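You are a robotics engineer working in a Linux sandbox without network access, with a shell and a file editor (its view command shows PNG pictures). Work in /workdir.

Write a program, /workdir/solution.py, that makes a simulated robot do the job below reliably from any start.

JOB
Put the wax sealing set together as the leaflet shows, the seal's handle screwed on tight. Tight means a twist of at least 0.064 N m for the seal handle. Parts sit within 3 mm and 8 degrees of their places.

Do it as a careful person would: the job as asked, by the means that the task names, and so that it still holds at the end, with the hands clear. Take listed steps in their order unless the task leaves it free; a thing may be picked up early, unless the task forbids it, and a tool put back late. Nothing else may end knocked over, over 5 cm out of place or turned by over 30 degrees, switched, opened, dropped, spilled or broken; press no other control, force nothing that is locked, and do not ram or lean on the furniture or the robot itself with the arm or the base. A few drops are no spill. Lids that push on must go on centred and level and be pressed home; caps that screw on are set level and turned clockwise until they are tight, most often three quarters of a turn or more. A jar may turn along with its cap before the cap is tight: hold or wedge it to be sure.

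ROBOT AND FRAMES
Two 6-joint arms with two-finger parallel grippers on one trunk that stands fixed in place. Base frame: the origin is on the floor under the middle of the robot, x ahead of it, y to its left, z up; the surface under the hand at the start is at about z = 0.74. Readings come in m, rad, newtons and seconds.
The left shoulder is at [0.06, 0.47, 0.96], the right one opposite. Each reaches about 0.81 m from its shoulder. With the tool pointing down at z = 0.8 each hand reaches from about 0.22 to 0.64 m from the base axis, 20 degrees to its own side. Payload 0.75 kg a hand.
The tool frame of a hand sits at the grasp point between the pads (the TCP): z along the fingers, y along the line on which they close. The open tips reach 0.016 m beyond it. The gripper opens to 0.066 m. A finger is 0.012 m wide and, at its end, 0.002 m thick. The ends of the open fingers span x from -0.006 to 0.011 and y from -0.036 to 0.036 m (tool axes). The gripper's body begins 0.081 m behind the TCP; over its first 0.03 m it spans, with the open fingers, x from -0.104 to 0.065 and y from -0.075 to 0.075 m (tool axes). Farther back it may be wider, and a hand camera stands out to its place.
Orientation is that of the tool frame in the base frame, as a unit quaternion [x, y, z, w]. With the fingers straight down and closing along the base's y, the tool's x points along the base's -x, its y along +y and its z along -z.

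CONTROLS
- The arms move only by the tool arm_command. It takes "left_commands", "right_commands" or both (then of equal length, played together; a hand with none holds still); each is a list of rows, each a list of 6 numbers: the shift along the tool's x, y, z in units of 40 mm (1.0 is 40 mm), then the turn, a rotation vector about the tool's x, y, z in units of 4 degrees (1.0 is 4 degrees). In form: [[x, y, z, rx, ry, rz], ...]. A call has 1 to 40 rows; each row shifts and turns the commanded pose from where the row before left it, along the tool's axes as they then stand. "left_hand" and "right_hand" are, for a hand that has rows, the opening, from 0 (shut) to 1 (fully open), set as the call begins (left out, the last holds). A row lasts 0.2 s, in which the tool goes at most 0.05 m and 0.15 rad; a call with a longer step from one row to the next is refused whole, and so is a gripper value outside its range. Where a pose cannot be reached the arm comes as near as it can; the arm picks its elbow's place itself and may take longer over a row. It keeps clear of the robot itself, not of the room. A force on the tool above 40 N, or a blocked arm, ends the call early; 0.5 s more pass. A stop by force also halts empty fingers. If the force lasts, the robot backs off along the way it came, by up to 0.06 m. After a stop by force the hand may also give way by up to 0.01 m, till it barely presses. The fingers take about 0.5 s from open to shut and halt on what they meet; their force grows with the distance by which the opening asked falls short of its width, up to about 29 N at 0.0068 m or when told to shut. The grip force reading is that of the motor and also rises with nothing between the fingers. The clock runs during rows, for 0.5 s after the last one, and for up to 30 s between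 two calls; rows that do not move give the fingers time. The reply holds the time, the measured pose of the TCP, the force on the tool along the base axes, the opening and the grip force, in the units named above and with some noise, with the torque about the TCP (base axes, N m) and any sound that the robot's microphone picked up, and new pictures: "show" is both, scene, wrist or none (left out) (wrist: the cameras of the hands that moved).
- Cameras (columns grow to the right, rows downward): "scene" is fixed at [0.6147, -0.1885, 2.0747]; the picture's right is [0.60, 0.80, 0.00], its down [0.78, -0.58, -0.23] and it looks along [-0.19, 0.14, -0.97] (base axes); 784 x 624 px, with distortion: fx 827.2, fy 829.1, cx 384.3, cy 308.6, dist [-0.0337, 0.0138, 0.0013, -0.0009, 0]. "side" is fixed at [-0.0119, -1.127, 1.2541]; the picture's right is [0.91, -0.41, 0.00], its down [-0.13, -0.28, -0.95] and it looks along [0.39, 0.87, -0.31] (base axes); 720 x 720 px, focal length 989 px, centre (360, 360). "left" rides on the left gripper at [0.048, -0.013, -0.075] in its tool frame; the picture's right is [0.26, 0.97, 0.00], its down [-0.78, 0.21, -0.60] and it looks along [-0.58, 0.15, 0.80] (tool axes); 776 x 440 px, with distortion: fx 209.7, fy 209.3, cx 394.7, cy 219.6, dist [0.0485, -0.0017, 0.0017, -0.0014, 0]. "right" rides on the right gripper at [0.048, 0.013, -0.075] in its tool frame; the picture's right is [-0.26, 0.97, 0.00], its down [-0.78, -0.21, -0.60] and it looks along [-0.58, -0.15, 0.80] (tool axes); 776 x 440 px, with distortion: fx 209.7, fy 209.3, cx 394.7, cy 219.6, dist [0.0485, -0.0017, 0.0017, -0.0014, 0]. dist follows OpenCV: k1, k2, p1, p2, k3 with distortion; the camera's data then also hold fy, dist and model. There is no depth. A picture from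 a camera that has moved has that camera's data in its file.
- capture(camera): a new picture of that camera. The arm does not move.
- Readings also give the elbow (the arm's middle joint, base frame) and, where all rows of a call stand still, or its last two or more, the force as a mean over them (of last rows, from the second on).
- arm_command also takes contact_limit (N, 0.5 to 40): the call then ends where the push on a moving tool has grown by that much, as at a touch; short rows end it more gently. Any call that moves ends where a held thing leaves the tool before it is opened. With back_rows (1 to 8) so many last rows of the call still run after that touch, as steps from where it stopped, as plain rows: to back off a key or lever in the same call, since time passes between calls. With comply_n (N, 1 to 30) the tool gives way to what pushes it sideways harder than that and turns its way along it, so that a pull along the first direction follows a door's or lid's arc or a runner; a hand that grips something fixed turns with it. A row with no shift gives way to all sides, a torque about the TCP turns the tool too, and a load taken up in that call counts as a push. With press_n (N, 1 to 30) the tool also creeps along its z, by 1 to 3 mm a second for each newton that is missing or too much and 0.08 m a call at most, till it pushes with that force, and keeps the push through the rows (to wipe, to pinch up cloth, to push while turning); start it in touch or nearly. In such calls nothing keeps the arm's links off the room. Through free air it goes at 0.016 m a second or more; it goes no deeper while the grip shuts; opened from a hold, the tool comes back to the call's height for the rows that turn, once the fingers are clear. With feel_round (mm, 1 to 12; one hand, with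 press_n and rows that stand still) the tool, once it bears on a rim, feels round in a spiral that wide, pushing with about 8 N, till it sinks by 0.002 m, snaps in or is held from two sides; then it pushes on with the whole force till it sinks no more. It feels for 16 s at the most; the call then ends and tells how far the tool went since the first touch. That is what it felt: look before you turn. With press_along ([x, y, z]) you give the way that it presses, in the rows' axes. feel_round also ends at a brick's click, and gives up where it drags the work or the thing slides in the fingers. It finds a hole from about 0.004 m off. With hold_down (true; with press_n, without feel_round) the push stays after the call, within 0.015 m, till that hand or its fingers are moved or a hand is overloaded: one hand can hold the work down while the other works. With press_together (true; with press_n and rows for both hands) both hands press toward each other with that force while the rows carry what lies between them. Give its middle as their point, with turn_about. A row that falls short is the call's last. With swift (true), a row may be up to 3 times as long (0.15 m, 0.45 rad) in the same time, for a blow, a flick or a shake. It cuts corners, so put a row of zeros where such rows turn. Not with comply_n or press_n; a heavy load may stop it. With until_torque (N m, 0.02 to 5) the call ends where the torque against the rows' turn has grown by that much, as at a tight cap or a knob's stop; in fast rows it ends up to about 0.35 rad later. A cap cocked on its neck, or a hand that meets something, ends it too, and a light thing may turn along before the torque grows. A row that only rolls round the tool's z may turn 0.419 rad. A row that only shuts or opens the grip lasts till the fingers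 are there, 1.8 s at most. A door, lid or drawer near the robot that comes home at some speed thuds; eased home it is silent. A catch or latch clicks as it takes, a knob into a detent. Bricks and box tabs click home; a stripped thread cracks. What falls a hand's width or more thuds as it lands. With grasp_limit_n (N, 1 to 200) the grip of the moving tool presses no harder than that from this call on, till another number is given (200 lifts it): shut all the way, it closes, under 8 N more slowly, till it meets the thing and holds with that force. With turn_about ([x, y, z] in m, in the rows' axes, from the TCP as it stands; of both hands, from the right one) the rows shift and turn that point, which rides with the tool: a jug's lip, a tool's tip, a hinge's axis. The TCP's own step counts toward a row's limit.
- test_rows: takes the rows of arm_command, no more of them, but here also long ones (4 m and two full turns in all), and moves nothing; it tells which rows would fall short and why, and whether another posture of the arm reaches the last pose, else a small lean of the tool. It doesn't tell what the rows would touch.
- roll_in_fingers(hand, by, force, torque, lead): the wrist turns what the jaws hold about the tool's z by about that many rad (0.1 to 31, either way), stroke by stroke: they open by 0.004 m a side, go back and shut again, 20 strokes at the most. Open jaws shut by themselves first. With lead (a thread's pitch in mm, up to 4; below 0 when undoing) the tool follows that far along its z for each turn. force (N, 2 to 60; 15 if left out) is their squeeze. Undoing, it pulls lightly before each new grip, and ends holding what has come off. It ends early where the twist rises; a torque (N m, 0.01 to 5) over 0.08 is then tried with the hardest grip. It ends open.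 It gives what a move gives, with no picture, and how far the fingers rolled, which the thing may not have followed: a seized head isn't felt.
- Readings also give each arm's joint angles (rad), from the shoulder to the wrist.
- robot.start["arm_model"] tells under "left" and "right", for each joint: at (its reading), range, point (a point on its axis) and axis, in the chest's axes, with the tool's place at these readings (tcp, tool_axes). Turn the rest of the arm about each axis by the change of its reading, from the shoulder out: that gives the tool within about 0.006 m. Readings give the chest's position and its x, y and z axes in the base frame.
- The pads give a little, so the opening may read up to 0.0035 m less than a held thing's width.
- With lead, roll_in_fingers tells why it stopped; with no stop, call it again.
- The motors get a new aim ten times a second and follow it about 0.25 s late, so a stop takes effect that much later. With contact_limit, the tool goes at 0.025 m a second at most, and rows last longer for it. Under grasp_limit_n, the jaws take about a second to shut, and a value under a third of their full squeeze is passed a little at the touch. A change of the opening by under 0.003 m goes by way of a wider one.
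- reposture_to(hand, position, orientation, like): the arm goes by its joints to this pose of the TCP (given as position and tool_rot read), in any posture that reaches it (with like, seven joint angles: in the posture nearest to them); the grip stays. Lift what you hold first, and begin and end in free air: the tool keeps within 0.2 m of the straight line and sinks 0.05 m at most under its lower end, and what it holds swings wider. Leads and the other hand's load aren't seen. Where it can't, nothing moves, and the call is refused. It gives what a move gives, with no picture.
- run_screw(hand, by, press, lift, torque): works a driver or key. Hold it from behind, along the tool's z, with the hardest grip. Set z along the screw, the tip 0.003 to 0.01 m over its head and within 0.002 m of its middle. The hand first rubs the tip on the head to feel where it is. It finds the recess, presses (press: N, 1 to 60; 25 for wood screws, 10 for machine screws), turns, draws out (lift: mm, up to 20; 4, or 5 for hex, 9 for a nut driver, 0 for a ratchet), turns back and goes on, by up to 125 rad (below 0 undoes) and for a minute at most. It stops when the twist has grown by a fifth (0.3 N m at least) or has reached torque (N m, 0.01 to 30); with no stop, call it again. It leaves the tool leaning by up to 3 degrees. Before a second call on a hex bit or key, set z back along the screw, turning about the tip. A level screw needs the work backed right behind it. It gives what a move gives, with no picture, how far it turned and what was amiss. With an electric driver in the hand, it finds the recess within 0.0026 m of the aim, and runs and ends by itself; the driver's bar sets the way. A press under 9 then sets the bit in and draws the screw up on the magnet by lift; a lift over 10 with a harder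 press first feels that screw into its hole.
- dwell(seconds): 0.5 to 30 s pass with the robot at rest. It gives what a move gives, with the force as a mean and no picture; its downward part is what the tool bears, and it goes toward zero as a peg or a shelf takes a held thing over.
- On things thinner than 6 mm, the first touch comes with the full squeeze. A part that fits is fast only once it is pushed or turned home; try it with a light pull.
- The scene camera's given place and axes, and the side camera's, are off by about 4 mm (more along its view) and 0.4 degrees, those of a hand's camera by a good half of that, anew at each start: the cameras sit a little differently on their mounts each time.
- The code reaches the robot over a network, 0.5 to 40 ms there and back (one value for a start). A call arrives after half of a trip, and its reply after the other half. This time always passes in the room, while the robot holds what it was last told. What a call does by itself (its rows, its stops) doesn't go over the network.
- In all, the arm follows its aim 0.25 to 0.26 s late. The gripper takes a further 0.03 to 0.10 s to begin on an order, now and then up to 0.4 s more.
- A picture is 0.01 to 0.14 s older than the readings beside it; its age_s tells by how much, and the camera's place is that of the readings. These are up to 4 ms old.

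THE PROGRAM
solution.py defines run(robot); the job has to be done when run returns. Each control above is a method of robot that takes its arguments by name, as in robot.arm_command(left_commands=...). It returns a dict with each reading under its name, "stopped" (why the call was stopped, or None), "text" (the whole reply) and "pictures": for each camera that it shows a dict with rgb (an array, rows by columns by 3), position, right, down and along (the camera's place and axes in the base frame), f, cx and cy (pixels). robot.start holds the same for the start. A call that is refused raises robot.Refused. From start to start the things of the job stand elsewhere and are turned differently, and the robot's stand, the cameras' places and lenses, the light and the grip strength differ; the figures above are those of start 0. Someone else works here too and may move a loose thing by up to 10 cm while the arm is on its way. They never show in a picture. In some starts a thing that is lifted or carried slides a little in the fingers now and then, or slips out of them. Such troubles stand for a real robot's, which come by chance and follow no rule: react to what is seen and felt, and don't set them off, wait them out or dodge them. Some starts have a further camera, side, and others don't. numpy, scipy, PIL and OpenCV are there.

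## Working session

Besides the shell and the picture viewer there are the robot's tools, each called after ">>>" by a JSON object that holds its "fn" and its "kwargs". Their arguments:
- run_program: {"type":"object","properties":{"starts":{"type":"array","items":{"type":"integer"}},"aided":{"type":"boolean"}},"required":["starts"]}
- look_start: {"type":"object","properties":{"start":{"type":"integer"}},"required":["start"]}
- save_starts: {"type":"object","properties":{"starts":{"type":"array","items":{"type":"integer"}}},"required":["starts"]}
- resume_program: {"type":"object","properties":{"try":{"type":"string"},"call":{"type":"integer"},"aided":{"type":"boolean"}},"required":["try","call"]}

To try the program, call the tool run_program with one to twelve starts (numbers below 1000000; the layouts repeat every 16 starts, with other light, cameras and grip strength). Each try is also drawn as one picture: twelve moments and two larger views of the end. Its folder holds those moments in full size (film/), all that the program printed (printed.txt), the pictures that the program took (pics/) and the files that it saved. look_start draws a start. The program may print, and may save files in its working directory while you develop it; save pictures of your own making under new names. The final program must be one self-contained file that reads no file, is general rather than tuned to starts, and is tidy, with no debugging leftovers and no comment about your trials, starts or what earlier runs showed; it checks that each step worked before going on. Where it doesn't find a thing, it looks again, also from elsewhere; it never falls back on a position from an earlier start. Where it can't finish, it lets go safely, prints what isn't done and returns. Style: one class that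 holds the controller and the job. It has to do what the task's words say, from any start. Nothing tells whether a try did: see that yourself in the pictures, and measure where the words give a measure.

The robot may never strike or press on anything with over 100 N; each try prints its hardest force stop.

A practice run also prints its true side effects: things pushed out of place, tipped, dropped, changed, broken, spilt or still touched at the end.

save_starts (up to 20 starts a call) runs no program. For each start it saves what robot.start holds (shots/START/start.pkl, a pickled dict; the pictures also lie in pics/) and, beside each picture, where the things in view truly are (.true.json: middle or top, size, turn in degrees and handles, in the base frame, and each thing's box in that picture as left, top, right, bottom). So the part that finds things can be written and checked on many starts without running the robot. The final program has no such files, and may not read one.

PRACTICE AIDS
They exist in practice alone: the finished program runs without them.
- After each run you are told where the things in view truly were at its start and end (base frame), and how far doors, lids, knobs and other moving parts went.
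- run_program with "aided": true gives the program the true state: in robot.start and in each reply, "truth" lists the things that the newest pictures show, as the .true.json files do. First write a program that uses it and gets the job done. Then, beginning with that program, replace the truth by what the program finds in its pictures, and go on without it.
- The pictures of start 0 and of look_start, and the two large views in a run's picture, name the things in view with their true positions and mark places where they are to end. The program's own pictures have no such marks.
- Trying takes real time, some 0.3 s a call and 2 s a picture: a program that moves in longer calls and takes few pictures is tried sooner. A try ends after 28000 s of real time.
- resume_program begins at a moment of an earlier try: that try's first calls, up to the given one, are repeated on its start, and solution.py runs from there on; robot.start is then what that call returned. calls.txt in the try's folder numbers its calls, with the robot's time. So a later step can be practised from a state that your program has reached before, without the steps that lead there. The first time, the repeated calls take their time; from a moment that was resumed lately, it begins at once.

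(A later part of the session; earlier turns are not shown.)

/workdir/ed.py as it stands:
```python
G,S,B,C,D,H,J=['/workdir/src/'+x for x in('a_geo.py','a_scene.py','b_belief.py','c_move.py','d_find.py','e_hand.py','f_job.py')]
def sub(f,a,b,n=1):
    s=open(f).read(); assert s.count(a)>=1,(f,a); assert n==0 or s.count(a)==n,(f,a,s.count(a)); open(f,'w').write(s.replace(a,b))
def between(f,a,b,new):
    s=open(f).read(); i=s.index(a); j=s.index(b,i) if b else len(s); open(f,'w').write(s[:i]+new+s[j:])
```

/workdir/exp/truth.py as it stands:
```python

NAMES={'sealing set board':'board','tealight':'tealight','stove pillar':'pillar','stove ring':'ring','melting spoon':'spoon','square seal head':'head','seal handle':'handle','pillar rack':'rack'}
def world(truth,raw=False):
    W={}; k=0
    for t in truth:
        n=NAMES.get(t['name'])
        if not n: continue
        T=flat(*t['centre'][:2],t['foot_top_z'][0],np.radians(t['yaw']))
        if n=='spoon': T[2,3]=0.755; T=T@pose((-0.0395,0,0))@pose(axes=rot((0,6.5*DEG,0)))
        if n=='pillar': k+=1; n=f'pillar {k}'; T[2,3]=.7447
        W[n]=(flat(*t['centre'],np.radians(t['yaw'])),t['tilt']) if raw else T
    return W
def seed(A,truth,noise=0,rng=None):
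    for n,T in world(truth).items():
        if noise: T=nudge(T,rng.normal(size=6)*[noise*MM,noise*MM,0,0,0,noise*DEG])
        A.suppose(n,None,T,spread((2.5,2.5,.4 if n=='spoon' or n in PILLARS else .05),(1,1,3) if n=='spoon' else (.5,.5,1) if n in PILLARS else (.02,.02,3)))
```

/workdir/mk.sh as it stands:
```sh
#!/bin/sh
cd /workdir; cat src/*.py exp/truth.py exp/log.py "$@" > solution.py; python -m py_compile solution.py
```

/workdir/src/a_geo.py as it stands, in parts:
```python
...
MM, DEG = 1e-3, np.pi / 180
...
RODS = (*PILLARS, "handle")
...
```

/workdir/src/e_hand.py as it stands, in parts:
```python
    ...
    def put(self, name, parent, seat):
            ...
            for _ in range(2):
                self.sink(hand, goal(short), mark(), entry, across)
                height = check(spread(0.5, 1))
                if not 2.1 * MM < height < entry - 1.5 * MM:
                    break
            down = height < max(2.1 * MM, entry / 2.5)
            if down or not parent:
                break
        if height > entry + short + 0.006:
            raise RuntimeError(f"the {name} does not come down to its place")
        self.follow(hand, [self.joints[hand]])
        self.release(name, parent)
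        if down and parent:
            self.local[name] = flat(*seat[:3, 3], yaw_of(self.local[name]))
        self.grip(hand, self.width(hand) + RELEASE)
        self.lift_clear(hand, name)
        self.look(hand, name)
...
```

```bash
cd /workdir; sed -n '/>put handle board/,/>screw/p' runs/029_start80/log.txt | cut -c1-150 | head -130
```

```text
 >put handle board [54.   0.  27.3]/90/0  #378 t518/793
  >travel right [527.3 -53.5 849.7]/-137/160  #378 t518/793
  P71 #382 boa/190:92 han/165:93 spo/141:88 rin/104:95 hea/64:73 pil3/25:76
    held handle [18.8  0.8 57.2] ax[-19.6  -0.9] yaw-146.8 on board [55.5 -0.1 46. ] ax[-0.1 -0.2] yaw89.4 w 0.022
  P72 #385 spo/251:84 boa/191:92 han/166:96 rin/94:96 hea/60:73 pil3/25:92
    held handle [18.8  0.8 57.1] ax[-19.6  -0.8] yaw-146.8 on board [54.3  0.4 40.3] ax[-0.1 -0.2] yaw90.1 w 0.022
  >settle right [527.7 -53.2 834.3]/-137/160 [18.8  0.8 57.1] 0.6  #385 t526/808
   c [-0.4  0.  -4.4] went [-0.9 -0.3 -5.1] F [-9.7 -7.7  0.4]
  <settle True
  P73 #388 spo/223:82 boa/192:92 han/166:95 rin/92:92 hea/54:76 pil3/25:100 tea/20:81
    held handle [18.8  0.8 57.1] ax[-19.6  -0.8] yaw-146.8 on board [54.4  0.5 35.5] ax[-0.2 -0.1] yaw90.0 w 0.022
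  >sink right [527.8 -53.2 827.5]/-137/160 [18.8  0.8 57.1] 0.0037 0.6  #388 t529/814
   c [-0.4  0.1 -2.5] went [-0.6  0.7 -2.6] F [-11.9 -10.3   0.3]
   c [ 0.  -0.4  0. ] went [ 0.5 -0.2  0.1] F [1.8 2.8 2.7]
   c [-0.3 -0.3 -0. ] went [ 0.5 -0.5 -0.3] F [-3.4 -3.6  1.5]
   c [-0.7  0.   0. ] went [-0.8 -1.1 -1.1] F [-10.9 -10.3  -0.1]
   c [-0.1  0.8  0. ] went [-0.   1.  -0.4] F [-7.8 -7.6  0.6]
   c [-0.1  0.1 -2.2] went [ 0.9  1.3 -0.3] F [-2.1 -2.3  1.4]
   c [-0.7 -0.8  0. ] went [ 0.6 -0.5 -0.3] F [0.5 0.8 4.7]
   c [-1.1 -0.5  0. ] went [0.  0.1 0. ] F [6.2 5.5 6.5]
   c [-1.2 -0.5  0. ] went [ 0.   0.1 -0.1] F [10.6  8.2  7.7]
   c [-1.2 -0.6  0. ] went [-1.8 -0.9  0.2] F [-7.7 -6.6  3. ]
   c [ 0.1  0.  -2.2] went [-0.2  0.1  0. ] F [-2.9 -4.   4.6]
   c [ 0.2 -0.  -2.2] went [0.4 0.9 0. ] F [1.2 0.9 5.6]
   c [-0.1 -0.7  0. ] went [ 0.6  0.7 -0.3] F [7.4 7.  8.3]
  P74 #403 spo/203:82 boa/184:89+90 han/166:96 rin/91:92 hea/52:85 pil3/26:96
    held handle [19.5  0.3 56.9] ax[-20.5  -0.3] yaw-147.1 on board [53.7  1.8 31. ] ax[-1.1  0.7] yaw90.2 w 0.0219
  P75 #406 spo/232:80 boa/188:88+89 han/165:94 rin/93:91 hea/54:78 pil3/26:88
    held handle [19.6  0.3 56.8] ax[-20.5  -0.3] yaw-147.0 on board [55.   0.2 36.7] ax[-1.6  1.5] yaw90.1 w 0.0219
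  P76 #409 spo/252:87 boa/196:88+89 han/165:93 rin/92:93 hea/54:74 pil3/25:96 tea/21:101
    held handle [19.6  0.3 56.8] ax[-20.5  -0.2] yaw-146.9 on board [53.8 -0.6 37.6] ax[-0.2 -0. ] yaw90.2 w 0.0219
  >settle right [527.7 -53.5 834.1]/-137/159 [19.6  0.3 56.8] 0.6  #409 t547/858
   c [ 0.4 -0.2 -2.5] went [ 0.2  1.  -0.4] F [12.3 11.1 -2.5]
   c [ 0.3 -0.9 -2.2] went [ 0.6 -1.3 -1. ] F [ 3.1  3.6 -3. ]
   c [-0.1 -0.  -1.5] went [ 0.5 -0.3  0.3] F [ 9.5  9.7 -2.2]
   c [-0.4  0.2 -1.7] went [0.5 0.5 0.4] F [11.7  9.2 -2.3]
   c [-0.8 -0.2 -2. ] went [-0.6 -0.1 -0.8] F [ 4.9  4.7 -3.2]
   c [-0.4 -0.1 -1.5] went [-0.9  0.5  0.1] F [11.4  9.8 -2. ]
   c [ 0.2 -0.4 -1.5] went [-0.8 -0.8 -1.9] F [10.8  9.3 -2.4]
   c [ 0.8  0.1 -0.2] went [-0.2 -0.3 -0.4] F [11.1 10.4 -2.3]
  <settle False
  P77 #419 spo/226:82 boa/204:91 han/165:95 rin/90:92 hea/50:70 pil3/26:85 tea/25:105
    held handle [19.6  0.3 56.8] ax[-20.5  -0.2] yaw-146.9 on board [54.8 -0.8 34.1] ax[ 0.1 -0.3] yaw89.9 w 0.0219
  >sink right [527.7 -53.5 827.4]/-137/159 [19.6  0.3 56.8] 0.0037 0.6  #419 t555/871
   c [ 0.4  0.5 -1.1] went [0.1 0.  0.3] F [-3.4 -3.1 -3.4]
   c [ 0.4  0.5 -1.4] went [2.2 1.2 0.4] F [10.6 10.  -1.6]
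   c [-1.1 -0.4 -1.9] went [-0.8 -0.8 -2.7] F [11.4  9.9 -1.8]
   c [-0.6  0.2  0. ] went [ 0.4 -0.5  0.2] F [ 1.3  0.8 -3.5]
   c [-0.9  0.6  0. ] went [-1.1  0.7  0.2] F [ 3.3  2.  -2.8]
   c [-0.1  0.1 -2.2] went [-1.6  0.2 -0.6] F [-10.1  -9.6   0.6]
   c [ 1. -0.  0.] went [ 0.   0.1 -0.3] F [-4.8 -4.4  1.1]
   c [ 1.  -0.1  0. ] went [ 1.5 -0.1  0.1] F [-11.3  -8.9   0.3]
   c [-0.  -0.  -2.2] went [ 0.3  0.4 -0.5] F [-11.2  -9.1   1.2]
   c [-0.2 -0.3 -2.2] went [ 0.1  0.2 -0. ] F [-8.7 -8.7  1.9]
   c [-0.3 -0.4  0. ] went [ 0.1  0.1 -0. ] F [-10.5  -9.3   1.4]
   c [-0.4 -0.5  0. ] went [-0.  -0.1 -0.1] F [-6.6 -4.2  2.9]
   c [-0.4 -0.4  0. ] went [0. 0. 0.] F [-5.1 -3.6  2.6]
   c [-0.4 -0.4  0. ] went [0. 0. 0.] F [-2.4 -1.7  3.2]
   c [-0.4 -0.4  0. ] went [-0.3 -1.2 -0.1] F [-4.6 -5.2  2. ]
   c [-0.2  0.4 -2.2] went [0.6 0.4 0. ] F [-11.8 -10.1   2.4]
   c [-0.6  0.1  0. ] went [ 0.9  1.  -0.4] F [-0.6 -0.7  6.6]
   c [-1.2 -0.6  0. ] went [-0.7 -0.4  0.2] F [-9.5 -8.4  2.7]
   c [-0.7 -0.3  0. ] went [-0.2 -0.1 -0. ] F [3.  0.  5.3]
   c [-0.6 -0.2  0. ] went [ 0.1 -0.   0. ] F [5.4 4.3 7.3]
  P78 #441 spo/214:79 boa/192:91 han/165:93 rin/91:92 hea/50:68 pil3/26:81 tea/23:92
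    held handle [20.4  0.2 56.5] ax[-21.6  -0.2] yaw-147.2 on board [54.9  0.7 31. ] ax[-0.7  0.9] yaw90.5 w 0.0219
  P79 #444 spo/247:77 boa/175:95 han/165:94 rin/103:91 hea/64:59 pil3/26:81
    held handle [20.1  0.3 56.6] ax[-21.1  -0.3] yaw-145.7 on board [54.   3.1 37.8] ax[-0.3  0.5] yaw89.3 w 0.0219
  P80 #447 spo/250:82 boa/181:93 han/166:92 rin/98:93 hea/61:39 pil3/26:85
    held handle [20.1  0.3 56.6] ax[-21.1  -0.2] yaw-145.5 on board [56.1  1.5 39. ] ax[-0.2  0. ] yaw89.8 w 0.0219
  >settle right [528.3 -54.1 834.1]/-136/158 [20.1  0.3 56.6] 0.6  #447 t577/921
   c [-0.9  0.8 -3.5] went [-1.2  0.2 -0.5] F [11. 10. -3.]
   c [-0.   0.6 -3.1] went [-0.3 -0.4 -4.3] F [1.5 1.7 1.5]
   c [ 0.2  0.8 -0.1] went [-1.8 -1.2 -2.5] F [-10.8  -9.8  -0.8]
   c [1.4 1.7 1.7] went [1.  2.1 1.1] F [-7.9 -5.9 -0.3]
   c [0.8 0.2 0.9] went [1.7 1.1 0.5] F [2.4 2.1 1. ]
   c [-0.4 -0.6  0.5] went [-1.1 -1.1 -0.5] F [-10.3  -8.6  -1. ]
  <settle True
  P81 #455 spo/217:75 boa/192:93 han/166:95 rin/89:94 hea/53:45 pil3/26:96 tea/23:87
    held handle [20.   0.3 56.6] ax[-21.   -0.3] yaw-145.5 on board [55.1  1.4 33. ] ax[-0.1  0. ] yaw90.2 w 0.0219
  >sink right [528.3 -54.1 827.4]/-136/158 [20.   0.3 56.6] 0.0037 0.6  #455 t584/931
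   c [-0.6  0.1 -0. ] went [-0.3 -0.5 -0.7] F [-9.1 -7.5  0.5]
   c [-0.4  0.5  0. ] went [-0.8  0.4 -0.8] F [-8.1 -6.3  0.4]
   c [ 0.1  0.2 -2.2] went [0.5 0.5 0. ] F [-5.6 -6.   1.5]
   c [-0.2 -0.1 -2.2] went [0.4 0.1 0. ] F [-5.6 -5.8  2.7]
   c [-0.5 -0.2  0. ] went [0.6 0.5 0. ] F [-0.3  0.   2.5]
   c [-0.9 -0.5  0. ] went [-0.3 -0.  -0.1] F [-6.6 -5.9  2.4]
   c [-0.7 -0.5  0. ] went [0. 0. 0.] F [-6.  -5.7  3.1]
   c [-0.7 -0.5  0. ] went [-0.1 -0.2 -0. ] F [-9.5 -9.   3.2]
   c [-0.6 -0.4  0. ] went [ 0.   0.  -0.1] F [5.4 4.8 6.9]
   c [-0.6 -0.4  0. ] went [ 0.1  0.1 -0. ] F [-0.7 -1.7  5.7]
   c [-0.6 -0.5  0. ] went [0. 0. 0.] F [0.7 0.2 5.2]
   c [-0.6 -0.5  0. ] went [-0.5 -0.4 -0.1] F [-1.8 -1.1  4.6]
   c [-0.3 -0.2 -2.2] went [-0.   0.1  0. ] F [-3.1 -4.5  5.1]
   c [-0.3 -0.3 -2.2] went [ 0.1  0.  -0.1] F [7.4 7.1 9.7]
  P82 #471 spo/207:76 boa/189:93 han/166:93 rin/89:91 hea/52:42 pil3/26:92 tea/22:102
    held handle [19.5  0.2 56.7] ax[-20.5  -0.2] yaw-144.6 on board [54.4  2.3 31.3] ax[-0.1 -0.5] yaw89.0 w 0.0219
  P83 #474 spo/251:78 boa/177:97 han/167:91 rin/101:95 hea/68:49 pil3/26:88
    held handle [19.5  0.2 56.7] ax[-20.5  -0.1] yaw-143.9 on board [54.   3.3 40.5] ax[ 0.1 -0.7] yaw88.4 w 0.0219
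  P84 #477 spo/251:81 boa/183:93 han/166:89+90 rin/94:91 hea/64:55 rac/52:23 pil3/27:85
    held handle [19.5  0.2 56.8] ax[-20.5  -0.2] yaw-143.8 on board [54.2  1.2 41.8] ax[0.1 0. ] yaw89.8 w 0.0219
  >settle right [528.1 -53.  834.2]/-134/159 [19.5  0.2 56.8] 0.6  #477 t601/973
   c [-0.6  0.3 -5.5] went [-1.1 -0.7 -4.5] F [-4.4 -4.5  1.2]
   c [ 0.2  0.8 -2.4] went [ 0.6  0.3 -1.4] F [-1.9 -2.9  2.2]
   c [-0.2  0.5 -1.4] went [-1.2  0.5 -2.5] F [-8.1 -6.9  0.2]
   c [0.6 0.1 0.4] went [ 2.1  0.5 -0.1] F [-10.3  -9.3   0.4]
   c [-0.9 -0.2  0.4] went [ 0.1  0.2 -0.1] F [-5.4 -4.6  0.7]
   c [-0.9 -0.4  0.5] went [-2.   0.4 -0.1] F [-11.6  -9.    0.1]
   c [ 0.5 -0.6  0.5] went [ 0.8 -0.1  0.5] F [-11.5  -9.1  -0.2]
   c [-0.1 -0.5  0.2] went [ 0.5 -0.1 -0.5] F [3.4 2.8 0.6]
  <settle False
  P85 #487 spo/210:76 boa/181:96 han/166:93 rin/87:86 hea/54:54 rac/42:81 pil3/27:96
    held handle [19.5  0.2 56.8] ax[-20.5  -0.2] yaw-143.8 on board [53.5  1.9 32.8] ax[-0.3  0.5] yaw89.8 w 0.0219
  >sink right [528.2 -53.  827.4]/-134/159 [19.5  0.2 56.8] 0.0037 0.6  #487 t608/985
   c [-0.9 -0.3  0. ] went [-0.9 -0.4 -1.5] F [4.9 4.2 4. ]
   c [-0.3 -0.  -2.2] went [0.1 0.1 0. ] F [-4.1 -3.8  3.4]
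   c [-0.4 -0.1 -2.2] went [0.1 0.3 0.1] F [-3.8 -2.8  3.1]
   c [-0.5 -0.3  0. ] went [ 0.6  0.4 -0.2] F [ 0.9 -0.4  3.5]
   c [-0.9 -0.5  0. ] went [0. 0. 0.] F [4.8 4.2 6.2]
   c [-0.9 -0.5  0. ] went [-0.  -0.1  0. ] F [-0.8 -1.2  5.2]
   c [-0.8 -0.5  0. ] went [-0.1 -0.  -0. ] F [0.1 1.1 4.4]
   c [-0.8 -0.5  0. ] went [-0.1  0.   0. ] F [1.6 1.  4.7]
   c [-0.7 -0.5  0. ] went [-1.  -0.7 -0.2] F [-3.7 -3.4  4.8]
   c [ 0.   0.  -2.2] went [-0.1  0.   0. ] F [0.9 0.1 6.3]
   c [ 0.1  0.  -2.2] went [ 0.8  0.6 -0.1] F [7.3 5.9 9.7]
  P86 #500 spo/191:79 boa/188:95 han/167:92 rin/82:94 hea/53:51 rac/42:95 pil3/27:81
    held handle [19.2  0.1 56.8] ax[-20.1  -0. ] yaw-143.4 on board [53.2  2.  31.4] ax[-0.1 -0.3] yaw89.3 w 0.0219
  P87 #503 spo/240:78 boa/184:95 han/167:90+89 rin/92:89 hea/62:50 rac/55:100 pil3/27:81
    held handle [19.2  0.1 56.7] ax[-20.1  -0.1] yaw-143.5 on board [53.9  1.2 39.9] ax[-0.2  0.1] yaw89.5 w 0.0219
  P88 #506 spo/242:81 boa/183:92 han/167:90 rin/91:90 hea/63:52 rac/59:100 pil3/27:93
```

```bash
cd /workdir; python - <<'E'
from ed import *
sub(H,"        if height > entry + short + 0.006:","        if height > entry + (-1.5 * MM if parent and name in RODS else 0.007):")
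E
./mk.sh; cp -r src old/src_030
```

```text
(no output)
```

>>> {"fn": "run_program", "kwargs": {"starts": [81,83,84,85,86,87,89,90,91,92,109,110], "aided": true}}

```text
start 81: the program ran to its end; ended at 925 s after 645 calls; force stops 0; side effects: none; picture: runs/030_start81/film.png
truly, at the start (base frame, m): sealing set board middle [0.516, -0.025, 0.747], turned -90.0 degrees; tealight middle [0.474, 0.135, 0.747], turned -58.0 degrees; stove pillar middle [0.384, 0.191, 0.773], turned -81.0 degrees; stove pillar middle [0.391, 0.146, 0.773], turned -81.0 degrees; stove pillar middle [0.398, 0.1, 0.773], turned -81.0 degrees; stove ring middle [0.525, -0.198, 0.745], turned -72.0 degrees; melting spoon middle [0.358, -0.158, 0.748], turned -80.0 degrees; square seal head middle [0.429, -0.224, 0.75], turned 173.0 degrees; seal handle middle [0.33, -0.021, 0.773], turned 37.0 degrees; pillar rack middle [0.394, 0.123, 0.746], turned -81.0 degrees; letter-m type block middle [0.426, 0.33, 0.752], turned -87.0 degrees; letter-u type block middle [0.511, 0.335, 0.752], turned -94.0 degrees; letter-t type block middle [0.411, 0.41, 0.752], turned -85.0 degrees; letter-w type block middle [0.376, 0.483, 0.752], turned -86.0 degrees
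truly, at the end (base frame, m): sealing set board middle [0.517, -0.026, 0.747], turned -92.0 degrees; tealight middle [0.518, 0.009, 0.759], turned -68.0 degrees; stove pillar middle [0.502, -0.016, 0.775], turned -32.0 degrees; stove pillar middle [0.55, 0.009, 0.775], turned -46.0 degrees; stove pillar middle [0.504, 0.037, 0.775], turned -77.0 degrees; stove ring middle [0.519, 0.011, 0.801], turned -91.0 degrees; melting spoon middle [0.494, -0.022, 0.805], turned -126.0 degrees; square seal head middle [0.516, -0.08, 0.761], turned -94.0 degrees; seal handle middle [0.516, -0.08, 0.797], turned 13.0 degrees; maple washi roll middle [0.306, -0.454, 0.755], turned -90.0 degrees; spotted washi roll middle [0.306, -0.527, 0.747], turned -90.0 degrees; letter-w type block middle [0.376, 0.483, 0.752], turned -86.0 degrees; daisy washi roll middle [0.379, -0.454, 0.747], turned -90.0 degrees; locking wedge middle [0.361, 0.55, 0.75], turned -10.0 degrees; maple washi roll middle [0.379, -0.527, 0.747], turned -90.0 degrees; striped washi roll middle [0.306, -0.6, 0.747], turned -90.0 degrees
The set is together and the handle is tight. [P93]

start 83: the program ran to its end; ended at 953 s after 639 calls; force stops 0; side effects: none; picture: runs/030_start83/film.png
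truly, at the start (base frame, m): sealing set board middle [0.481, -0.012, 0.747], turned -91.0 degrees; tealight middle [0.514, 0.221, 0.747], turned 50.0 degrees; stove pillar middle [0.376, 0.168, 0.773], turned -94.0 degrees; stove pillar middle [0.373, 0.122, 0.773], turned -94.0 degrees; stove pillar middle [0.37, 0.076, 0.773], turned -94.0 degrees; stove ring middle [0.526, -0.19, 0.745], turned -70.0 degrees; melting spoon middle [0.353, -0.206, 0.748], turned -86.0 degrees; square seal head middle [0.439, -0.139, 0.75], turned 122.0 degrees; seal handle middle [0.369, 0.239, 0.773], turned 117.0 degrees; letter-m type block middle [0.426, 0.33, 0.752], turned -87.0 degrees; letter-u type block middle [0.511, 0.335, 0.752], turned -94.0 degrees; letter-t type block middle [0.411, 0.41, 0.752], turned -85.0 degrees; pillar rack middle [0.372, 0.099, 0.746], turned -94.0 degrees; letter-w type block middle [0.376, 0.483, 0.752], turned -86.0 degrees; type holder middle [0.516, 0.505, 0.753], turned -90.0 degrees; letter-v type block middle [0.431, 0.545, 0.752], turned -95.0 degrees
truly, at the end (base frame, m): sealing set board middle [0.481, -0.013, 0.747], turned -92.0 degrees; tealight middle [0.483, 0.023, 0.759], turned 27.0 degrees; stove pillar middle [0.466, -0.003, 0.775], turned -107.0 degrees; stove pillar middle [0.468, 0.051, 0.775], turned -92.0 degrees; stove pillar middle [0.514, 0.022, 0.775], turned -92.0 degrees; stove ring middle [0.482, 0.023, 0.801], turned -92.0 degrees; melting spoon middle [0.457, -0.009, 0.805], turned -127.0 degrees; square seal head middle [0.479, -0.067, 0.761], turned 175.0 degrees; seal handle middle [0.479, -0.067, 0.797], turned 13.0 degrees; maple washi roll middle [0.306, -0.454, 0.755], turned -90.0 degrees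; spotted washi roll middle [0.306, -0.527, 0.747], turned -90.0 degrees; letter-w type block middle [0.376, 0.483, 0.752], turned -86.0 degrees; daisy washi roll middle [0.379, -0.454, 0.747], turned -90.0 degrees; locking wedge middle [0.361, 0.55, 0.75], turned -10.0 degrees; maple washi roll middle [0.379, -0.527, 0.747], turned -90.0 degrees; letter-t type block middle [0.411, 0.41, 0.752], turned -85.0 degrees
The set is together and the handle is tight. [P91]

start 84: the program ran to its end; ended at 986 s after 679 calls; force stops 0; side effects: none; picture: runs/030_start84/film.png
truly, at the start (base frame, m): sealing set board middle [0.535, -0.053, 0.747], turned -90.0 degrees; tealight middle [0.525, 0.273, 0.747], turned -83.0 degrees; stove pillar middle [0.426, 0.162, 0.773], turned -96.0 degrees; stove pillar middle [0.42, 0.116, 0.773], turned -96.0 degrees; stove pillar middle [0.415, 0.07, 0.773], turned -96.0 degrees; stove ring middle [0.466, -0.229, 0.745], turned -19.0 degrees; melting spoon middle [0.352, -0.168, 0.748], turned -90.0 degrees; square seal head middle [0.554, -0.259, 0.75], turned 141.0 degrees; seal handle middle [0.345, 0.072, 0.773], turned 11.0 degrees; pillar rack middle [0.418, 0.093, 0.746], turned -96.0 degrees; letter-m type block middle [0.426, 0.33, 0.752], turned -87.0 degrees; letter-t type block middle [0.411, 0.41, 0.752], turned -85.0 degrees; letter-u type block middle [0.511, 0.335, 0.752], turned -94.0 degrees; sealing set leaflet middle [0.696, -0.053, 0.873], turned -90.0 degrees; maple washi roll middle [0.306, -0.454, 0.755], turned -90.0 degrees; daisy washi roll middle [0.379, -0.454, 0.747], turned -90.0 degrees
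truly, at the end (base frame, m): sealing set board middle [0.537, -0.049, 0.747], turned -90.0 degrees; tealight middle [0.537, -0.013, 0.759], turned -54.0 degrees; stove pillar middle [0.521, 0.014, 0.775], turned -78.0 degrees; stove pillar middle [0.567, -0.012, 0.775], turned -120.0 degrees; stove pillar middle [0.521, -0.039, 0.775], turned -103.0 degrees; stove ring middle [0.537, -0.013, 0.801], turned 30.0 degrees; melting spoon middle [0.514, -0.044, 0.805], turned -125.0 degrees; square seal head middle [0.537, -0.103, 0.761], turned 177.0 degrees; seal handle middle [0.537, -0.103, 0.797], turned -7.0 degrees; maple washi roll middle [0.306, -0.454, 0.755], turned -90.0 degrees; spotted washi roll middle [0.306, -0.527, 0.747], turned -90.0 degrees; letter-w type block middle [0.376, 0.483, 0.752], turned -86.0 degrees; daisy washi roll middle [0.379, -0.454, 0.747], turned -90.0 degrees; locking wedge middle [0.361, 0.55, 0.75], turned -10.0 degrees; maple washi roll middle [0.379, -0.527, 0.747], turned -90.0 degrees; striped washi roll middle [0.306, -0.6, 0.747], turned -90.0 degrees
The set is together and the handle is tight. [P93]

start 85: the program ran to its end; ended at 945 s after 639 calls; force stops 0; side effects: none; picture: runs/030_start85/film.png
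truly, at the start (base frame, m): sealing set board middle [0.491, -0.031, 0.747], turned -86.0 degrees; tealight middle [0.576, 0.254, 0.747], turned -122.0 degrees; stove pillar middle [0.376, 0.181, 0.773], turned -84.0 degrees; stove pillar middle [0.381, 0.135, 0.773], turned -84.0 degrees; stove pillar middle [0.386, 0.089, 0.773], turned -84.0 degrees; stove ring middle [0.462, -0.187, 0.745], turned 84.0 degrees; melting spoon middle [0.373, -0.113, 0.748], turned -84.0 degrees; square seal head middle [0.549, -0.277, 0.75], turned -51.0 degrees; seal handle middle [0.546, 0.112, 0.773], turned -148.0 degrees; pillar rack middle [0.383, 0.112, 0.746], turned -84.0 degrees; letter-m type block middle [0.426, 0.33, 0.752], turned -87.0 degrees; letter-u type block middle [0.511, 0.335, 0.752], turned -94.0 degrees; letter-t type block middle [0.411, 0.41, 0.752], turned -85.0 degrees; letter-w type block middle [0.376, 0.483, 0.752], turned -86.0 degrees; sealing set leaflet middle [0.695, -0.025, 0.873], turned -90.0 degrees; maple washi roll middle [0.306, -0.454, 0.755], turned -90.0 degrees
truly, at the end (base frame, m): sealing set board middle [0.491, -0.031, 0.747], turned -87.0 degrees; tealight middle [0.489, 0.004, 0.759], turned -144.0 degrees; stove pillar middle [0.475, -0.023, 0.775], turned -72.0 degrees; stove pillar middle [0.52, 0.007, 0.775], turned -42.0 degrees; stove pillar middle [0.472, 0.031, 0.775], turned -73.0 degrees; stove ring middle [0.489, 0.005, 0.801], turned 153.0 degrees; melting spoon middle [0.467, -0.028, 0.805], turned -122.0 degrees; square seal head middle [0.494, -0.085, 0.761], turned 0.0 degrees; seal handle middle [0.494, -0.085, 0.797], turned -113.0 degrees; maple washi roll middle [0.306, -0.454, 0.755], turned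 -90.0 degrees; spotted washi roll middle [0.306, -0.527, 0.747], turned -90.0 degrees; letter-w type block middle [0.376, 0.483, 0.752], turned -86.0 degrees; daisy washi roll middle [0.379, -0.454, 0.747], turned -90.0 degrees; locking wedge middle [0.361, 0.55, 0.75], turned -10.0 degrees; maple washi roll middle [0.379, -0.527, 0.747], turned -90.0 degrees; striped washi roll middle [0.306, -0.6, 0.747], turned -90.0 degrees
The set is together and the handle is tight. [P91]

start 86: the program ran to its end; ended at 1084 s after 759 calls; force stops 0; side effects: none; picture: runs/030_start86/film.png
truly, at the start (base frame, m): sealing set board middle [0.524, -0.127, 0.747], turned -81.0 degrees; tealight middle [0.548, 0.114, 0.747], turned 115.0 degrees; stove pillar middle [0.403, -0.026, 0.773], turned -86.0 degrees; stove pillar middle [0.406, -0.072, 0.773], turned -86.0 degrees; stove pillar middle [0.408, -0.118, 0.773], turned -86.0 degrees; stove ring middle [0.461, -0.293, 0.745], turned -10.0 degrees; melting spoon middle [0.358, -0.285, 0.748], turned -102.0 degrees; square seal head middle [0.427, 0.136, 0.75], turned -174.0 degrees; seal handle middle [0.538, 0.014, 0.773], turned 79.0 degrees; letter-m type block middle [0.426, 0.23, 0.752], turned -87.0 degrees; pillar rack middle [0.407, -0.095, 0.746], turned -86.0 degrees; letter-u type block middle [0.511, 0.235, 0.752], turned -94.0 degrees; letter-t type block middle [0.411, 0.31, 0.752], turned -85.0 degrees; maple washi roll middle [0.306, -0.554, 0.755], turned -90.0 degrees; daisy washi roll middle [0.379, -0.554, 0.747], turned -90.0 degrees; starry washi roll middle [0.452, -0.554, 0.747], turned -90.0 degrees
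truly, at the end (base frame, m): sealing set board middle [0.526, -0.124, 0.747], turned -84.0 degrees; tealight middle [0.522, -0.088, 0.759], turned 78.0 degrees; stove pillar middle [0.554, -0.085, 0.775], turned -79.0 degrees; stove pillar middle [0.504, -0.063, 0.775], turned -96.0 degrees; stove pillar middle [0.51, -0.116, 0.775], turned -99.0 degrees; stove ring middle [0.523, -0.088, 0.801], turned 35.0 degrees; melting spoon middle [0.504, -0.122, 0.805], turned -119.0 degrees; square seal head middle [0.532, -0.177, 0.761], turned -174.0 degrees; seal handle middle [0.532, -0.177, 0.797], turned 82.0 degrees; locking wedge middle [0.361, 0.45, 0.75], turned -10.0 degrees; maple washi roll middle [0.306, -0.554, 0.755], turned -90.0 degrees; letter-w type block middle [0.376, 0.383, 0.752], turned -86.0 degrees; daisy washi roll middle [0.379, -0.554, 0.747], turned -90.0 degrees; letter-v type block middle [0.431, 0.445, 0.752], turned -95.0 degrees; spotted washi roll middle [0.306, -0.627, 0.747], turned -90.0 degrees; maple washi roll middle [0.379, -0.627, 0.747], turned -90.0 degrees
The set is together and the handle is tight. [P118]

start 87: the program ran to its end; ended at 1061 s after 680 calls; force stops 0; side effects: none; picture: runs/030_start87/film.png
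truly, at the start (base frame, m): sealing set board middle [0.52, 0.003, 0.747], turned -90.0 degrees; tealight middle [0.489, 0.216, 0.747], turned 53.0 degrees; stove pillar middle [0.403, 0.176, 0.773], turned -92.0 degrees; stove pillar middle [0.401, 0.13, 0.773], turned -92.0 degrees; stove pillar middle [0.399, 0.084, 0.773], turned -92.0 degrees; stove ring middle [0.491, -0.225, 0.745], turned -129.0 degrees; melting spoon middle [0.351, -0.201, 0.748], turned -96.0 degrees; square seal head middle [0.367, -0.07, 0.75], turned 110.0 degrees; seal handle middle [0.425, 0.275, 0.773], turned -82.0 degrees; pillar rack middle [0.4, 0.107, 0.746], turned -92.0 degrees; letter-m type block middle [0.426, 0.33, 0.752], turned -87.0 degrees; letter-u type block middle [0.511, 0.335, 0.752], turned -94.0 degrees; letter-t type block middle [0.411, 0.41, 0.752], turned -85.0 degrees; sealing set leaflet middle [0.685, -0.053, 0.873], turned -88.0 degrees; letter-w type block middle [0.376, 0.483, 0.752], turned -86.0 degrees; maple washi roll middle [0.306, -0.454, 0.755], turned -90.0 degrees
truly, at the end (base frame, m): sealing set board middle [0.519, 0.003, 0.747], turned -91.0 degrees; tealight middle [0.519, 0.039, 0.759], turned -16.0 degrees; stove pillar middle [0.504, 0.066, 0.775], turned -102.0 degrees; stove pillar middle [0.503, 0.013, 0.775], turned -92.0 degrees; stove pillar middle [0.55, 0.039, 0.775], turned -83.0 degrees; stove ring middle [0.519, 0.039, 0.801], turned 149.0 degrees; melting spoon middle [0.496, 0.005, 0.805], turned -126.0 degrees; square seal head middle [0.518, -0.051, 0.761], turned 176.0 degrees; seal handle middle [0.518, -0.051, 0.797], turned 155.0 degrees; maple washi roll middle [0.306, -0.454, 0.755], turned -90.0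 degrees; spotted washi roll middle [0.306, -0.527, 0.747], turned -90.0 degrees; daisy washi roll middle [0.379, -0.454, 0.747], turned -90.0 degrees; letter-w type block middle [0.376, 0.483, 0.752], turned -86.0 degrees; maple washi roll middle [0.379, -0.527, 0.747], turned -90.0 degrees; locking wedge middle [0.361, 0.55, 0.75], turned -10.0 degrees; striped washi roll middle [0.306, -0.6, 0.747], turned -90.0 degrees
The set is together and the handle is tight. [P96]

start 89: the program ran to its end; ended at 1236 s after 877 calls; force stops 0; side effects: none; picture: runs/030_start89/film.png
truly, at the start (base frame, m): sealing set board middle [0.542, 0.114, 0.747], turned 96.0 degrees; tealight middle [0.557, 0.313, 0.747], turned -15.0 degrees; stove pillar middle [0.431, 0.219, 0.773], turned -94.0 degrees; stove pillar middle [0.428, 0.173, 0.773], turned -94.0 degrees; stove pillar middle [0.425, 0.127, 0.773], turned -94.0 degrees; stove ring middle [0.579, -0.068, 0.745], turned -12.0 degrees; melting spoon middle [0.398, -0.093, 0.748], turned -94.0 degrees; square seal head middle [0.496, -0.085, 0.75], turned 76.0 degrees; seal handle middle [0.46, -0.017, 0.773], turned 81.0 degrees; letter-m type block middle [0.476, 0.38, 0.752], turned -87.0 degrees; pillar rack middle [0.426, 0.15, 0.746], turned -94.0 degrees; letter-t type block middle [0.461, 0.46, 0.752], turned -85.0 degrees; letter-u type block middle [0.561, 0.385, 0.752], turned -94.0 degrees; letter-w type block middle [0.426, 0.533, 0.752], turned -86.0 degrees; locking wedge middle [0.411, 0.6, 0.75], turned -10.0 degrees; letter-v type block middle [0.481, 0.595, 0.752], turned -95.0 degrees
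truly, at the end (base frame, m): sealing set board middle [0.541, 0.113, 0.747], turned 96.0 degrees; tealight middle [0.544, 0.077, 0.759], turned -43.0 degrees; stove pillar middle [0.514, 0.074, 0.775], turned -99.0 degrees; stove pillar middle [0.558, 0.105, 0.775], turned -98.0 degrees; stove pillar middle [0.564, 0.052, 0.775], turned -114.0 degrees; stove ring middle [0.546, 0.077, 0.801], turned -24.0 degrees; melting spoon middle [0.563, 0.112, 0.805], turned 61.0 degrees; square seal head middle [0.535, 0.167, 0.761], turned 93.0 degrees; seal handle middle [0.535, 0.167, 0.797], turned 89.0 degrees; maple washi roll middle [0.356, -0.404, 0.755], turned -90.0 degrees; spotted washi roll middle [0.356, -0.477, 0.747], turned -90.0 degrees; striped washi roll middle [0.356, -0.55, 0.747], turned -90.0 degrees; maple washi roll middle [0.429, -0.477, 0.747], turned -90.0 degrees; letter-w type block middle [0.426, 0.533, 0.752], turned -86.0 degrees; daisy washi roll middle [0.429, -0.404, 0.747], turned -90.0 degrees; fern washi roll middle [0.429, -0.55, 0.747], turned -90.0 degrees
Step failed: not where it should be: head [P99]
The set is together and the handle is tight. [P141]

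start 90: the program ran to its end; ended at 950 s after 623 calls; force stops 0; side effects: none; picture: runs/030_start90/film.png
truly, at the start (base frame, m): sealing set board middle [0.501, 0.007, 0.747], turned 98.0 degrees; tealight middle [0.537, 0.204, 0.747], turned 133.0 degrees; stove pillar middle [0.394, 0.151, 0.773], turned -90.0 degrees; stove pillar middle [0.393, 0.105, 0.773], turned -90.0 degrees; stove pillar middle [0.393, 0.059, 0.773], turned -90.0 degrees; stove ring middle [0.49, -0.186, 0.745], turned -171.0 degrees; melting spoon middle [0.383, -0.165, 0.748], turned -103.0 degrees; square seal head middle [0.375, 0.282, 0.75], turned -27.0 degrees; seal handle middle [0.382, -0.055, 0.773], turned 41.0 degrees; pillar rack middle [0.393, 0.082, 0.746], turned -90.0 degrees; letter-m type block middle [0.426, 0.33, 0.752], turned -87.0 degrees; letter-u type block middle [0.511, 0.335, 0.752], turned -94.0 degrees; letter-t type block middle [0.411, 0.41, 0.752], turned -85.0 degrees; maple washi roll middle [0.306, -0.454, 0.755], turned -90.0 degrees; daisy washi roll middle [0.379, -0.454, 0.747], turned -90.0 degrees; sealing set leaflet middle [0.688, -0.038, 0.873], turned -89.0 degrees
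truly, at the end (base frame, m): sealing set board middle [0.501, 0.008, 0.747], turned 97.0 degrees; tealight middle [0.506, -0.029, 0.759], turned 102.0 degrees; stove pillar middle [0.475, -0.032, 0.775], turned -144.0 degrees; stove pillar middle [0.517, 0.001, 0.775], turned -129.0 degrees; stove pillar middle [0.524, -0.052, 0.775], turned -113.0 degrees; stove ring middle [0.506, -0.028, 0.801], turned -143.0 degrees; melting spoon middle [0.524, 0.007, 0.805], turned 62.0 degrees; square seal head middle [0.495, 0.061, 0.761], turned 4.0 degrees; seal handle middle [0.495, 0.061, 0.797], turned 62.0 degrees; maple washi roll middle [0.306, -0.454, 0.755], turned -90.0 degrees; spotted washi roll middle [0.306, -0.527, 0.747], turned -90.0 degrees; letter-w type block middle [0.376, 0.483, 0.752], turned -86.0 degrees; daisy washi roll middle [0.379, -0.454, 0.747], turned -90.0 degrees; maple washi roll middle [0.379, -0.527, 0.747], turned -90.0 degrees; locking wedge middle [0.361, 0.55, 0.75], turned -10.0 degrees; striped washi roll middle [0.306, -0.6, 0.747], turned -90.0 degrees
The set is together and the handle is tight. [P92]

start 91: the program ran to its end; ended at 1046 s after 719 calls; force stops 0; side effects: none; picture: runs/030_start91/film.png
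truly, at the start (base frame, m): sealing set board middle [0.513, -0.009, 0.747], turned 93.0 degrees; tealight middle [0.559, 0.192, 0.747], turned -72.0 degrees; stove pillar middle [0.408, 0.151, 0.773], turned -92.0 degrees; stove pillar middle [0.406, 0.105, 0.773], turned -92.0 degrees; stove pillar middle [0.404, 0.059, 0.773], turned -92.0 degrees; stove ring middle [0.527, -0.19, 0.745], turned 112.0 degrees; melting spoon middle [0.377, -0.16, 0.748], turned -115.0 degrees; square seal head middle [0.409, -0.257, 0.75], turned 169.0 degrees; seal handle middle [0.34, 0.039, 0.773], turned -110.0 degrees; pillar rack middle [0.405, 0.082, 0.746], turned -92.0 degrees; letter-m type block middle [0.426, 0.33, 0.752], turned -87.0 degrees; letter-u type block middle [0.511, 0.335, 0.752], turned -94.0 degrees; letter-t type block middle [0.411, 0.41, 0.752], turned -85.0 degrees; letter-w type block middle [0.376, 0.483, 0.752], turned -86.0 degrees; maple washi roll middle [0.306, -0.454, 0.755], turned -90.0 degrees; sealing set leaflet middle [0.697, -0.043, 0.873], turned -90.0 degrees
truly, at the end (base frame, m): sealing set board middle [0.512, -0.008, 0.747], turned 92.0 degrees; tealight middle [0.514, -0.044, 0.759], turned -56.0 degrees; stove pillar middle [0.528, -0.017, 0.775], turned -27.0 degrees; stove pillar middle [0.531, -0.07, 0.775], turned -101.0 degrees; stove pillar middle [0.483, -0.045, 0.775], turned -102.0 degrees; stove ring middle [0.514, -0.044, 0.801], turned 93.0 degrees; melting spoon middle [0.535, -0.011, 0.805], turned 57.0 degrees; square seal head middle [0.51, 0.046, 0.761], turned 180.0 degrees; seal handle middle [0.51, 0.046, 0.797], turned -91.0 degrees; maple washi roll middle [0.306, -0.454, 0.755], turned -90.0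 degrees; spotted washi roll middle [0.306, -0.527, 0.747], turned -90.0 degrees; daisy washi roll middle [0.379, -0.454, 0.747], turned -90.0 degrees; letter-w type block middle [0.376, 0.483, 0.752], turned -86.0 degrees; maple washi roll middle [0.379, -0.527, 0.747], turned -90.0 degrees; locking wedge middle [0.361, 0.55, 0.75], turned -10.0 degrees; striped washi roll middle [0.306, -0.6, 0.747], turned -90.0 degrees
The set is together and the handle is tight. [P103]

start 92: the program ran to its end; ended at 1129 s after 744 calls; force stops 0; side effects: none; picture: runs/030_start92/film.png
truly, at the start (base frame, m): sealing set board middle [0.551, 0.059, 0.747], turned -107.0 degrees; tealight middle [0.527, 0.223, 0.747], turned -20.0 degrees; stove pillar middle [0.418, 0.155, 0.773], turned -90.0 degrees; stove pillar middle [0.418, 0.109, 0.773], turned -90.0 degrees; stove pillar middle [0.418, 0.063, 0.773], turned -90.0 degrees; stove ring middle [0.558, -0.23, 0.745], turned 9.0 degrees; melting spoon middle [0.436, -0.14, 0.748], turned -71.0 degrees; square seal head middle [0.419, 0.23, 0.75], turned -89.0 degrees; seal handle middle [0.461, 0.234, 0.773], turned -4.0 degrees; pillar rack middle [0.418, 0.086, 0.746], turned -90.0 degrees; letter-m type block middle [0.476, 0.33, 0.752], turned -87.0 degrees; letter-t type block middle [0.461, 0.41, 0.752], turned -85.0 degrees; letter-u type block middle [0.561, 0.335, 0.752], turned -94.0 degrees; letter-w type block middle [0.426, 0.483, 0.752], turned -86.0 degrees; locking wedge middle [0.411, 0.55, 0.75], turned -10.0 degrees; sealing set leaflet middle [0.745, -0.025, 0.873], turned -90.0 degrees
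truly, at the end (base frame, m): sealing set board middle [0.552, 0.058, 0.747], turned -108.0 degrees; tealight middle [0.563, 0.092, 0.759], turned -9.0 degrees; stove pillar middle [0.593, 0.083, 0.775], turned -47.0 degrees; stove pillar middle [0.556, 0.123, 0.775], turned -77.0 degrees; stove pillar middle [0.54, 0.071, 0.775], turned -77.0 degrees; stove ring middle [0.564, 0.092, 0.801], turned 132.0 degrees; melting spoon middle [0.534, 0.07, 0.805], turned -143.0 degrees; square seal head middle [0.536, 0.007, 0.761], turned -21.0 degrees; seal handle middle [0.536, 0.007, 0.797], turned 9.0 degrees; maple washi roll middle [0.356, -0.454, 0.755], turned -90.0 degrees; spotted washi roll middle [0.356, -0.527, 0.747], turned -90.0 degrees; daisy washi roll middle [0.429, -0.454, 0.747], turned -90.0 degrees; striped washi roll middle [0.356, -0.6, 0.747], turned -90.0 degrees; maple washi roll middle [0.429, -0.527, 0.747], turned -90.0 degrees; letter-w type block middle [0.426, 0.483, 0.752], turned -86.0 degrees; locking wedge middle [0.411, 0.55, 0.75], turned -10.0 degrees
The set is together and the handle is tight. [P117]

start 109: the program ran to its end; ended at 1377 s after 964 calls; force stops 0; side effects: none; picture: runs/030_start109/film.png
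truly, at the start (base frame, m): sealing set board middle [0.583, 0.018, 0.747], turned -90.0 degrees; tealight middle [0.544, 0.156, 0.747], turned -156.0 degrees; stove pillar middle [0.452, 0.159, 0.773], turned -106.0 degrees; stove pillar middle [0.44, 0.115, 0.773], turned -106.0 degrees; stove pillar middle [0.427, 0.071, 0.773], turned -106.0 degrees; stove ring middle [0.551, -0.151, 0.745], turned -92.0 degrees; melting spoon middle [0.46, -0.162, 0.748], turned -85.0 degrees; square seal head middle [0.49, -0.054, 0.75], turned -76.0 degrees; seal handle middle [0.493, 0.268, 0.773], turned -172.0 degrees; pillar rack middle [0.433, 0.093, 0.746], turned -106.0 degrees; letter-m type block middle [0.476, 0.38, 0.752], turned -87.0 degrees; letter-u type block middle [0.561, 0.385, 0.752], turned -94.0 degrees; letter-t type block middle [0.461, 0.46, 0.752], turned -85.0 degrees; maple washi roll middle [0.356, -0.404, 0.755], turned -90.0 degrees; daisy washi roll middle [0.429, -0.404, 0.747], turned -90.0 degrees; sealing set leaflet middle [0.746, 0.034, 0.873], turned -89.0 degrees
truly, at the end (base frame, m): sealing set board middle [0.583, 0.017, 0.747], turned -93.0 degrees; tealight middle [0.584, 0.052, 0.759], turned -153.0 degrees; stove pillar middle [0.568, 0.026, 0.775], turned -63.0 degrees; stove pillar middle [0.616, 0.051, 0.775], turned -17.0 degrees; stove pillar middle [0.571, 0.08, 0.775], turned -107.0 degrees; stove ring middle [0.584, 0.053, 0.801], turned 27.0 degrees; melting spoon middle [0.56, 0.022, 0.805], turned -128.0 degrees; square seal head middle [0.58, -0.037, 0.761], turned -96.0 degrees; seal handle middle [0.58, -0.037, 0.797], turned 147.0 degrees; maple washi roll middle [0.356, -0.404, 0.755], turned -90.0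 degrees; spotted washi roll middle [0.356, -0.477, 0.747], turned -90.0 degrees; striped washi roll middle [0.356, -0.55, 0.747], turned -90.0 degrees; maple washi roll middle [0.429, -0.477, 0.747], turned -90.0 degrees; letter-w type block middle [0.426, 0.533, 0.752], turned -86.0 degrees; daisy washi roll middle [0.429, -0.404, 0.747], turned -90.0 degrees; fern washi roll middle [0.429, -0.55, 0.747], turned -90.0 degrees
Step failed: stopped in row 3 (right hand): the held thing left the tool; the commanded pose is now the measured one [P45]
The set is together and the handle is tight. [P152]

start 110: the program ran to its end; ended at 1214 s after 914 calls; force stops 0; side effects: none; picture: runs/030_start110/film.png
truly, at the start (base frame, m): sealing set board middle [0.568, -0.005, 0.747], turned -94.0 degrees; tealight middle [0.593, 0.194, 0.747], turned -37.0 degrees; stove pillar middle [0.449, 0.151, 0.773], turned -88.0 degrees; stove pillar middle [0.451, 0.105, 0.773], turned -88.0 degrees; stove pillar middle [0.452, 0.059, 0.773], turned -88.0 degrees; stove ring middle [0.552, -0.214, 0.745], turned 89.0 degrees; melting spoon middle [0.448, -0.135, 0.748], turned -73.0 degrees; square seal head middle [0.371, -0.073, 0.75], turned -51.0 degrees; seal handle middle [0.4, 0.248, 0.773], turned 70.0 degrees; pillar rack middle [0.451, 0.082, 0.746], turned -88.0 degrees; letter-m type block middle [0.476, 0.33, 0.752], turned -87.0 degrees; letter-t type block middle [0.461, 0.41, 0.752], turned -85.0 degrees; letter-u type block middle [0.561, 0.335, 0.752], turned -94.0 degrees; letter-w type block middle [0.426, 0.483, 0.752], turned -86.0 degrees; maple washi roll middle [0.356, -0.454, 0.755], turned -90.0 degrees; daisy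 washi roll middle [0.429, -0.454, 0.747], turned -90.0 degrees
truly, at the end (base frame, m): sealing set board middle [0.568, -0.005, 0.747], turned -94.0 degrees; tealight middle [0.571, 0.03, 0.759], turned -20.0 degrees; stove pillar middle [0.602, 0.028, 0.775], turned 10.0 degrees; stove pillar middle [0.558, 0.059, 0.775], turned -81.0 degrees; stove pillar middle [0.554, 0.004, 0.775], turned -95.0 degrees; stove ring middle [0.571, 0.031, 0.801], turned 26.0 degrees; melting spoon middle [0.547, 0.0, 0.805], turned -129.0 degrees; square seal head middle [0.565, -0.059, 0.761], turned -97.0 degrees; seal handle middle [0.565, -0.059, 0.797], turned 77.0 degrees; maple washi roll middle [0.356, -0.454, 0.755], turned -90.0 degrees; spotted washi roll middle [0.356, -0.527, 0.747], turned -90.0 degrees; letter-w type block middle [0.426, 0.483, 0.752], turned -86.0 degrees; daisy washi roll middle [0.429, -0.454, 0.747], turned -90.0 degrees; locking wedge middle [0.411, 0.55, 0.75], turned -10.0 degrees; striped washi roll middle [0.356, -0.6, 0.747], turned -90.0 degrees; maple washi roll middle [0.429, -0.527, 0.747], turned -90.0 degrees
The set is together and the handle is tight. [P131]
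```

```bash
cd /workdir; python brief.py 030
```

```text
030_109  S tea@90l25~. pil1@155l35~. pil3@224l30. pil2@279l20~. rin@335r5_T ! is now the measured one! S rin@403r5_T. rin@452r5_T. rin@499r45_T. rin@554r45_T. rin@603r45~. spo@661r30. hea@725r30. han@780l15_T. han@842r30~. screw@921r40x17:------------------FF I END 1377
030_110  S tea@88l30. pil1@150l35. pil2@204l20~. pil3@258r30~. rin@331r35. spo@391r25. hea@451r20. hea@505r25. han@557l20_T. han@619r25...~.. screw@791r35x21:--------------FF I END 1213
030_81  S tea@90l20. pil1@152l25. pil3@207l25. pil2@257l15~. rin@311r25. spo@372r10~. hea@428r15. han@488r10~. screw@541r25x29:----------FF I END 925
030_83  S tea@89l15. pil1@153l20. pil2@205l5. pil3@253l15~. rin@314r20. spo@386r10. hea@447r15. han@505l30. screw@572r15x35:--------FF I END 952
030_84  S tea@90l30. pil1@153r35~. pil3@233r20. pil2@285l20~. rin@359r20. spo@428r10. hea@482r15. han@538r15. screw@602r25x31:-F------F-FF I END 985
030_85  S tea@87l25~. pil1@157l25. pil3@216l20. pil2@271l15~. rin@329r15. spo@389r5. hea@443r15. han@493l40~. screw@566r0x37:--------FF I END 945
030_86  S tea@95l10_T. tea@158r15. pil1@226r15. pil3@276r5. pil2@323r10. rin@370r5~. spo@426r0~. hea@486l0_T. hea@551r0. han@622r30. screw@679r0x37:-------FF I hea@1018r25~. END 1084
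030_87  S tea@88l20. pil1@153l25. pil2@208l15. pil3@262l20. rin@312r30. ?pil I spo@438r15~. hea@499r20. han@561l35. screw@634r30x27:---------F-FF I END 1060
030_89  S tea@88l15.... pil2@207l20. pil3@258l15~. pil1@315l10. rin@366r40_T. rin@435r40~_T. rin@488r45~. spo@548r5_T. spo@608l11. hea@681r10 !where it should be: head! S hea@726r30_T. hea@779l10~. han@854l15. screw@902l0x37:--------FF I END 1236
030_90  S tea@90l25. pil2@157r20. pil3@226l20. pil1@293l20~. rin@351r15. spo@418r31. hea@492l10. han@559l15. screw@609l15x31:---------FF I END 949
030_91  S tea@88l30~. pil2@166r30. pil3@238l30. pil1@306r20. rin@378r15. spo@432r31. hea@494r0_T. hea@543l20. han@611l15~. screw@667l30x27:-----------F~F I END 1046
030_92  S tea@90l20. pil1@152l25. pil2@201l15. pil3@256l20. rin@303r5_T. rin@366l35. spo@436r35. hea@512l10_T. hea@585r30. han@661l25. ?rin I screw@732l40x19:---------------FF I END 1129
```

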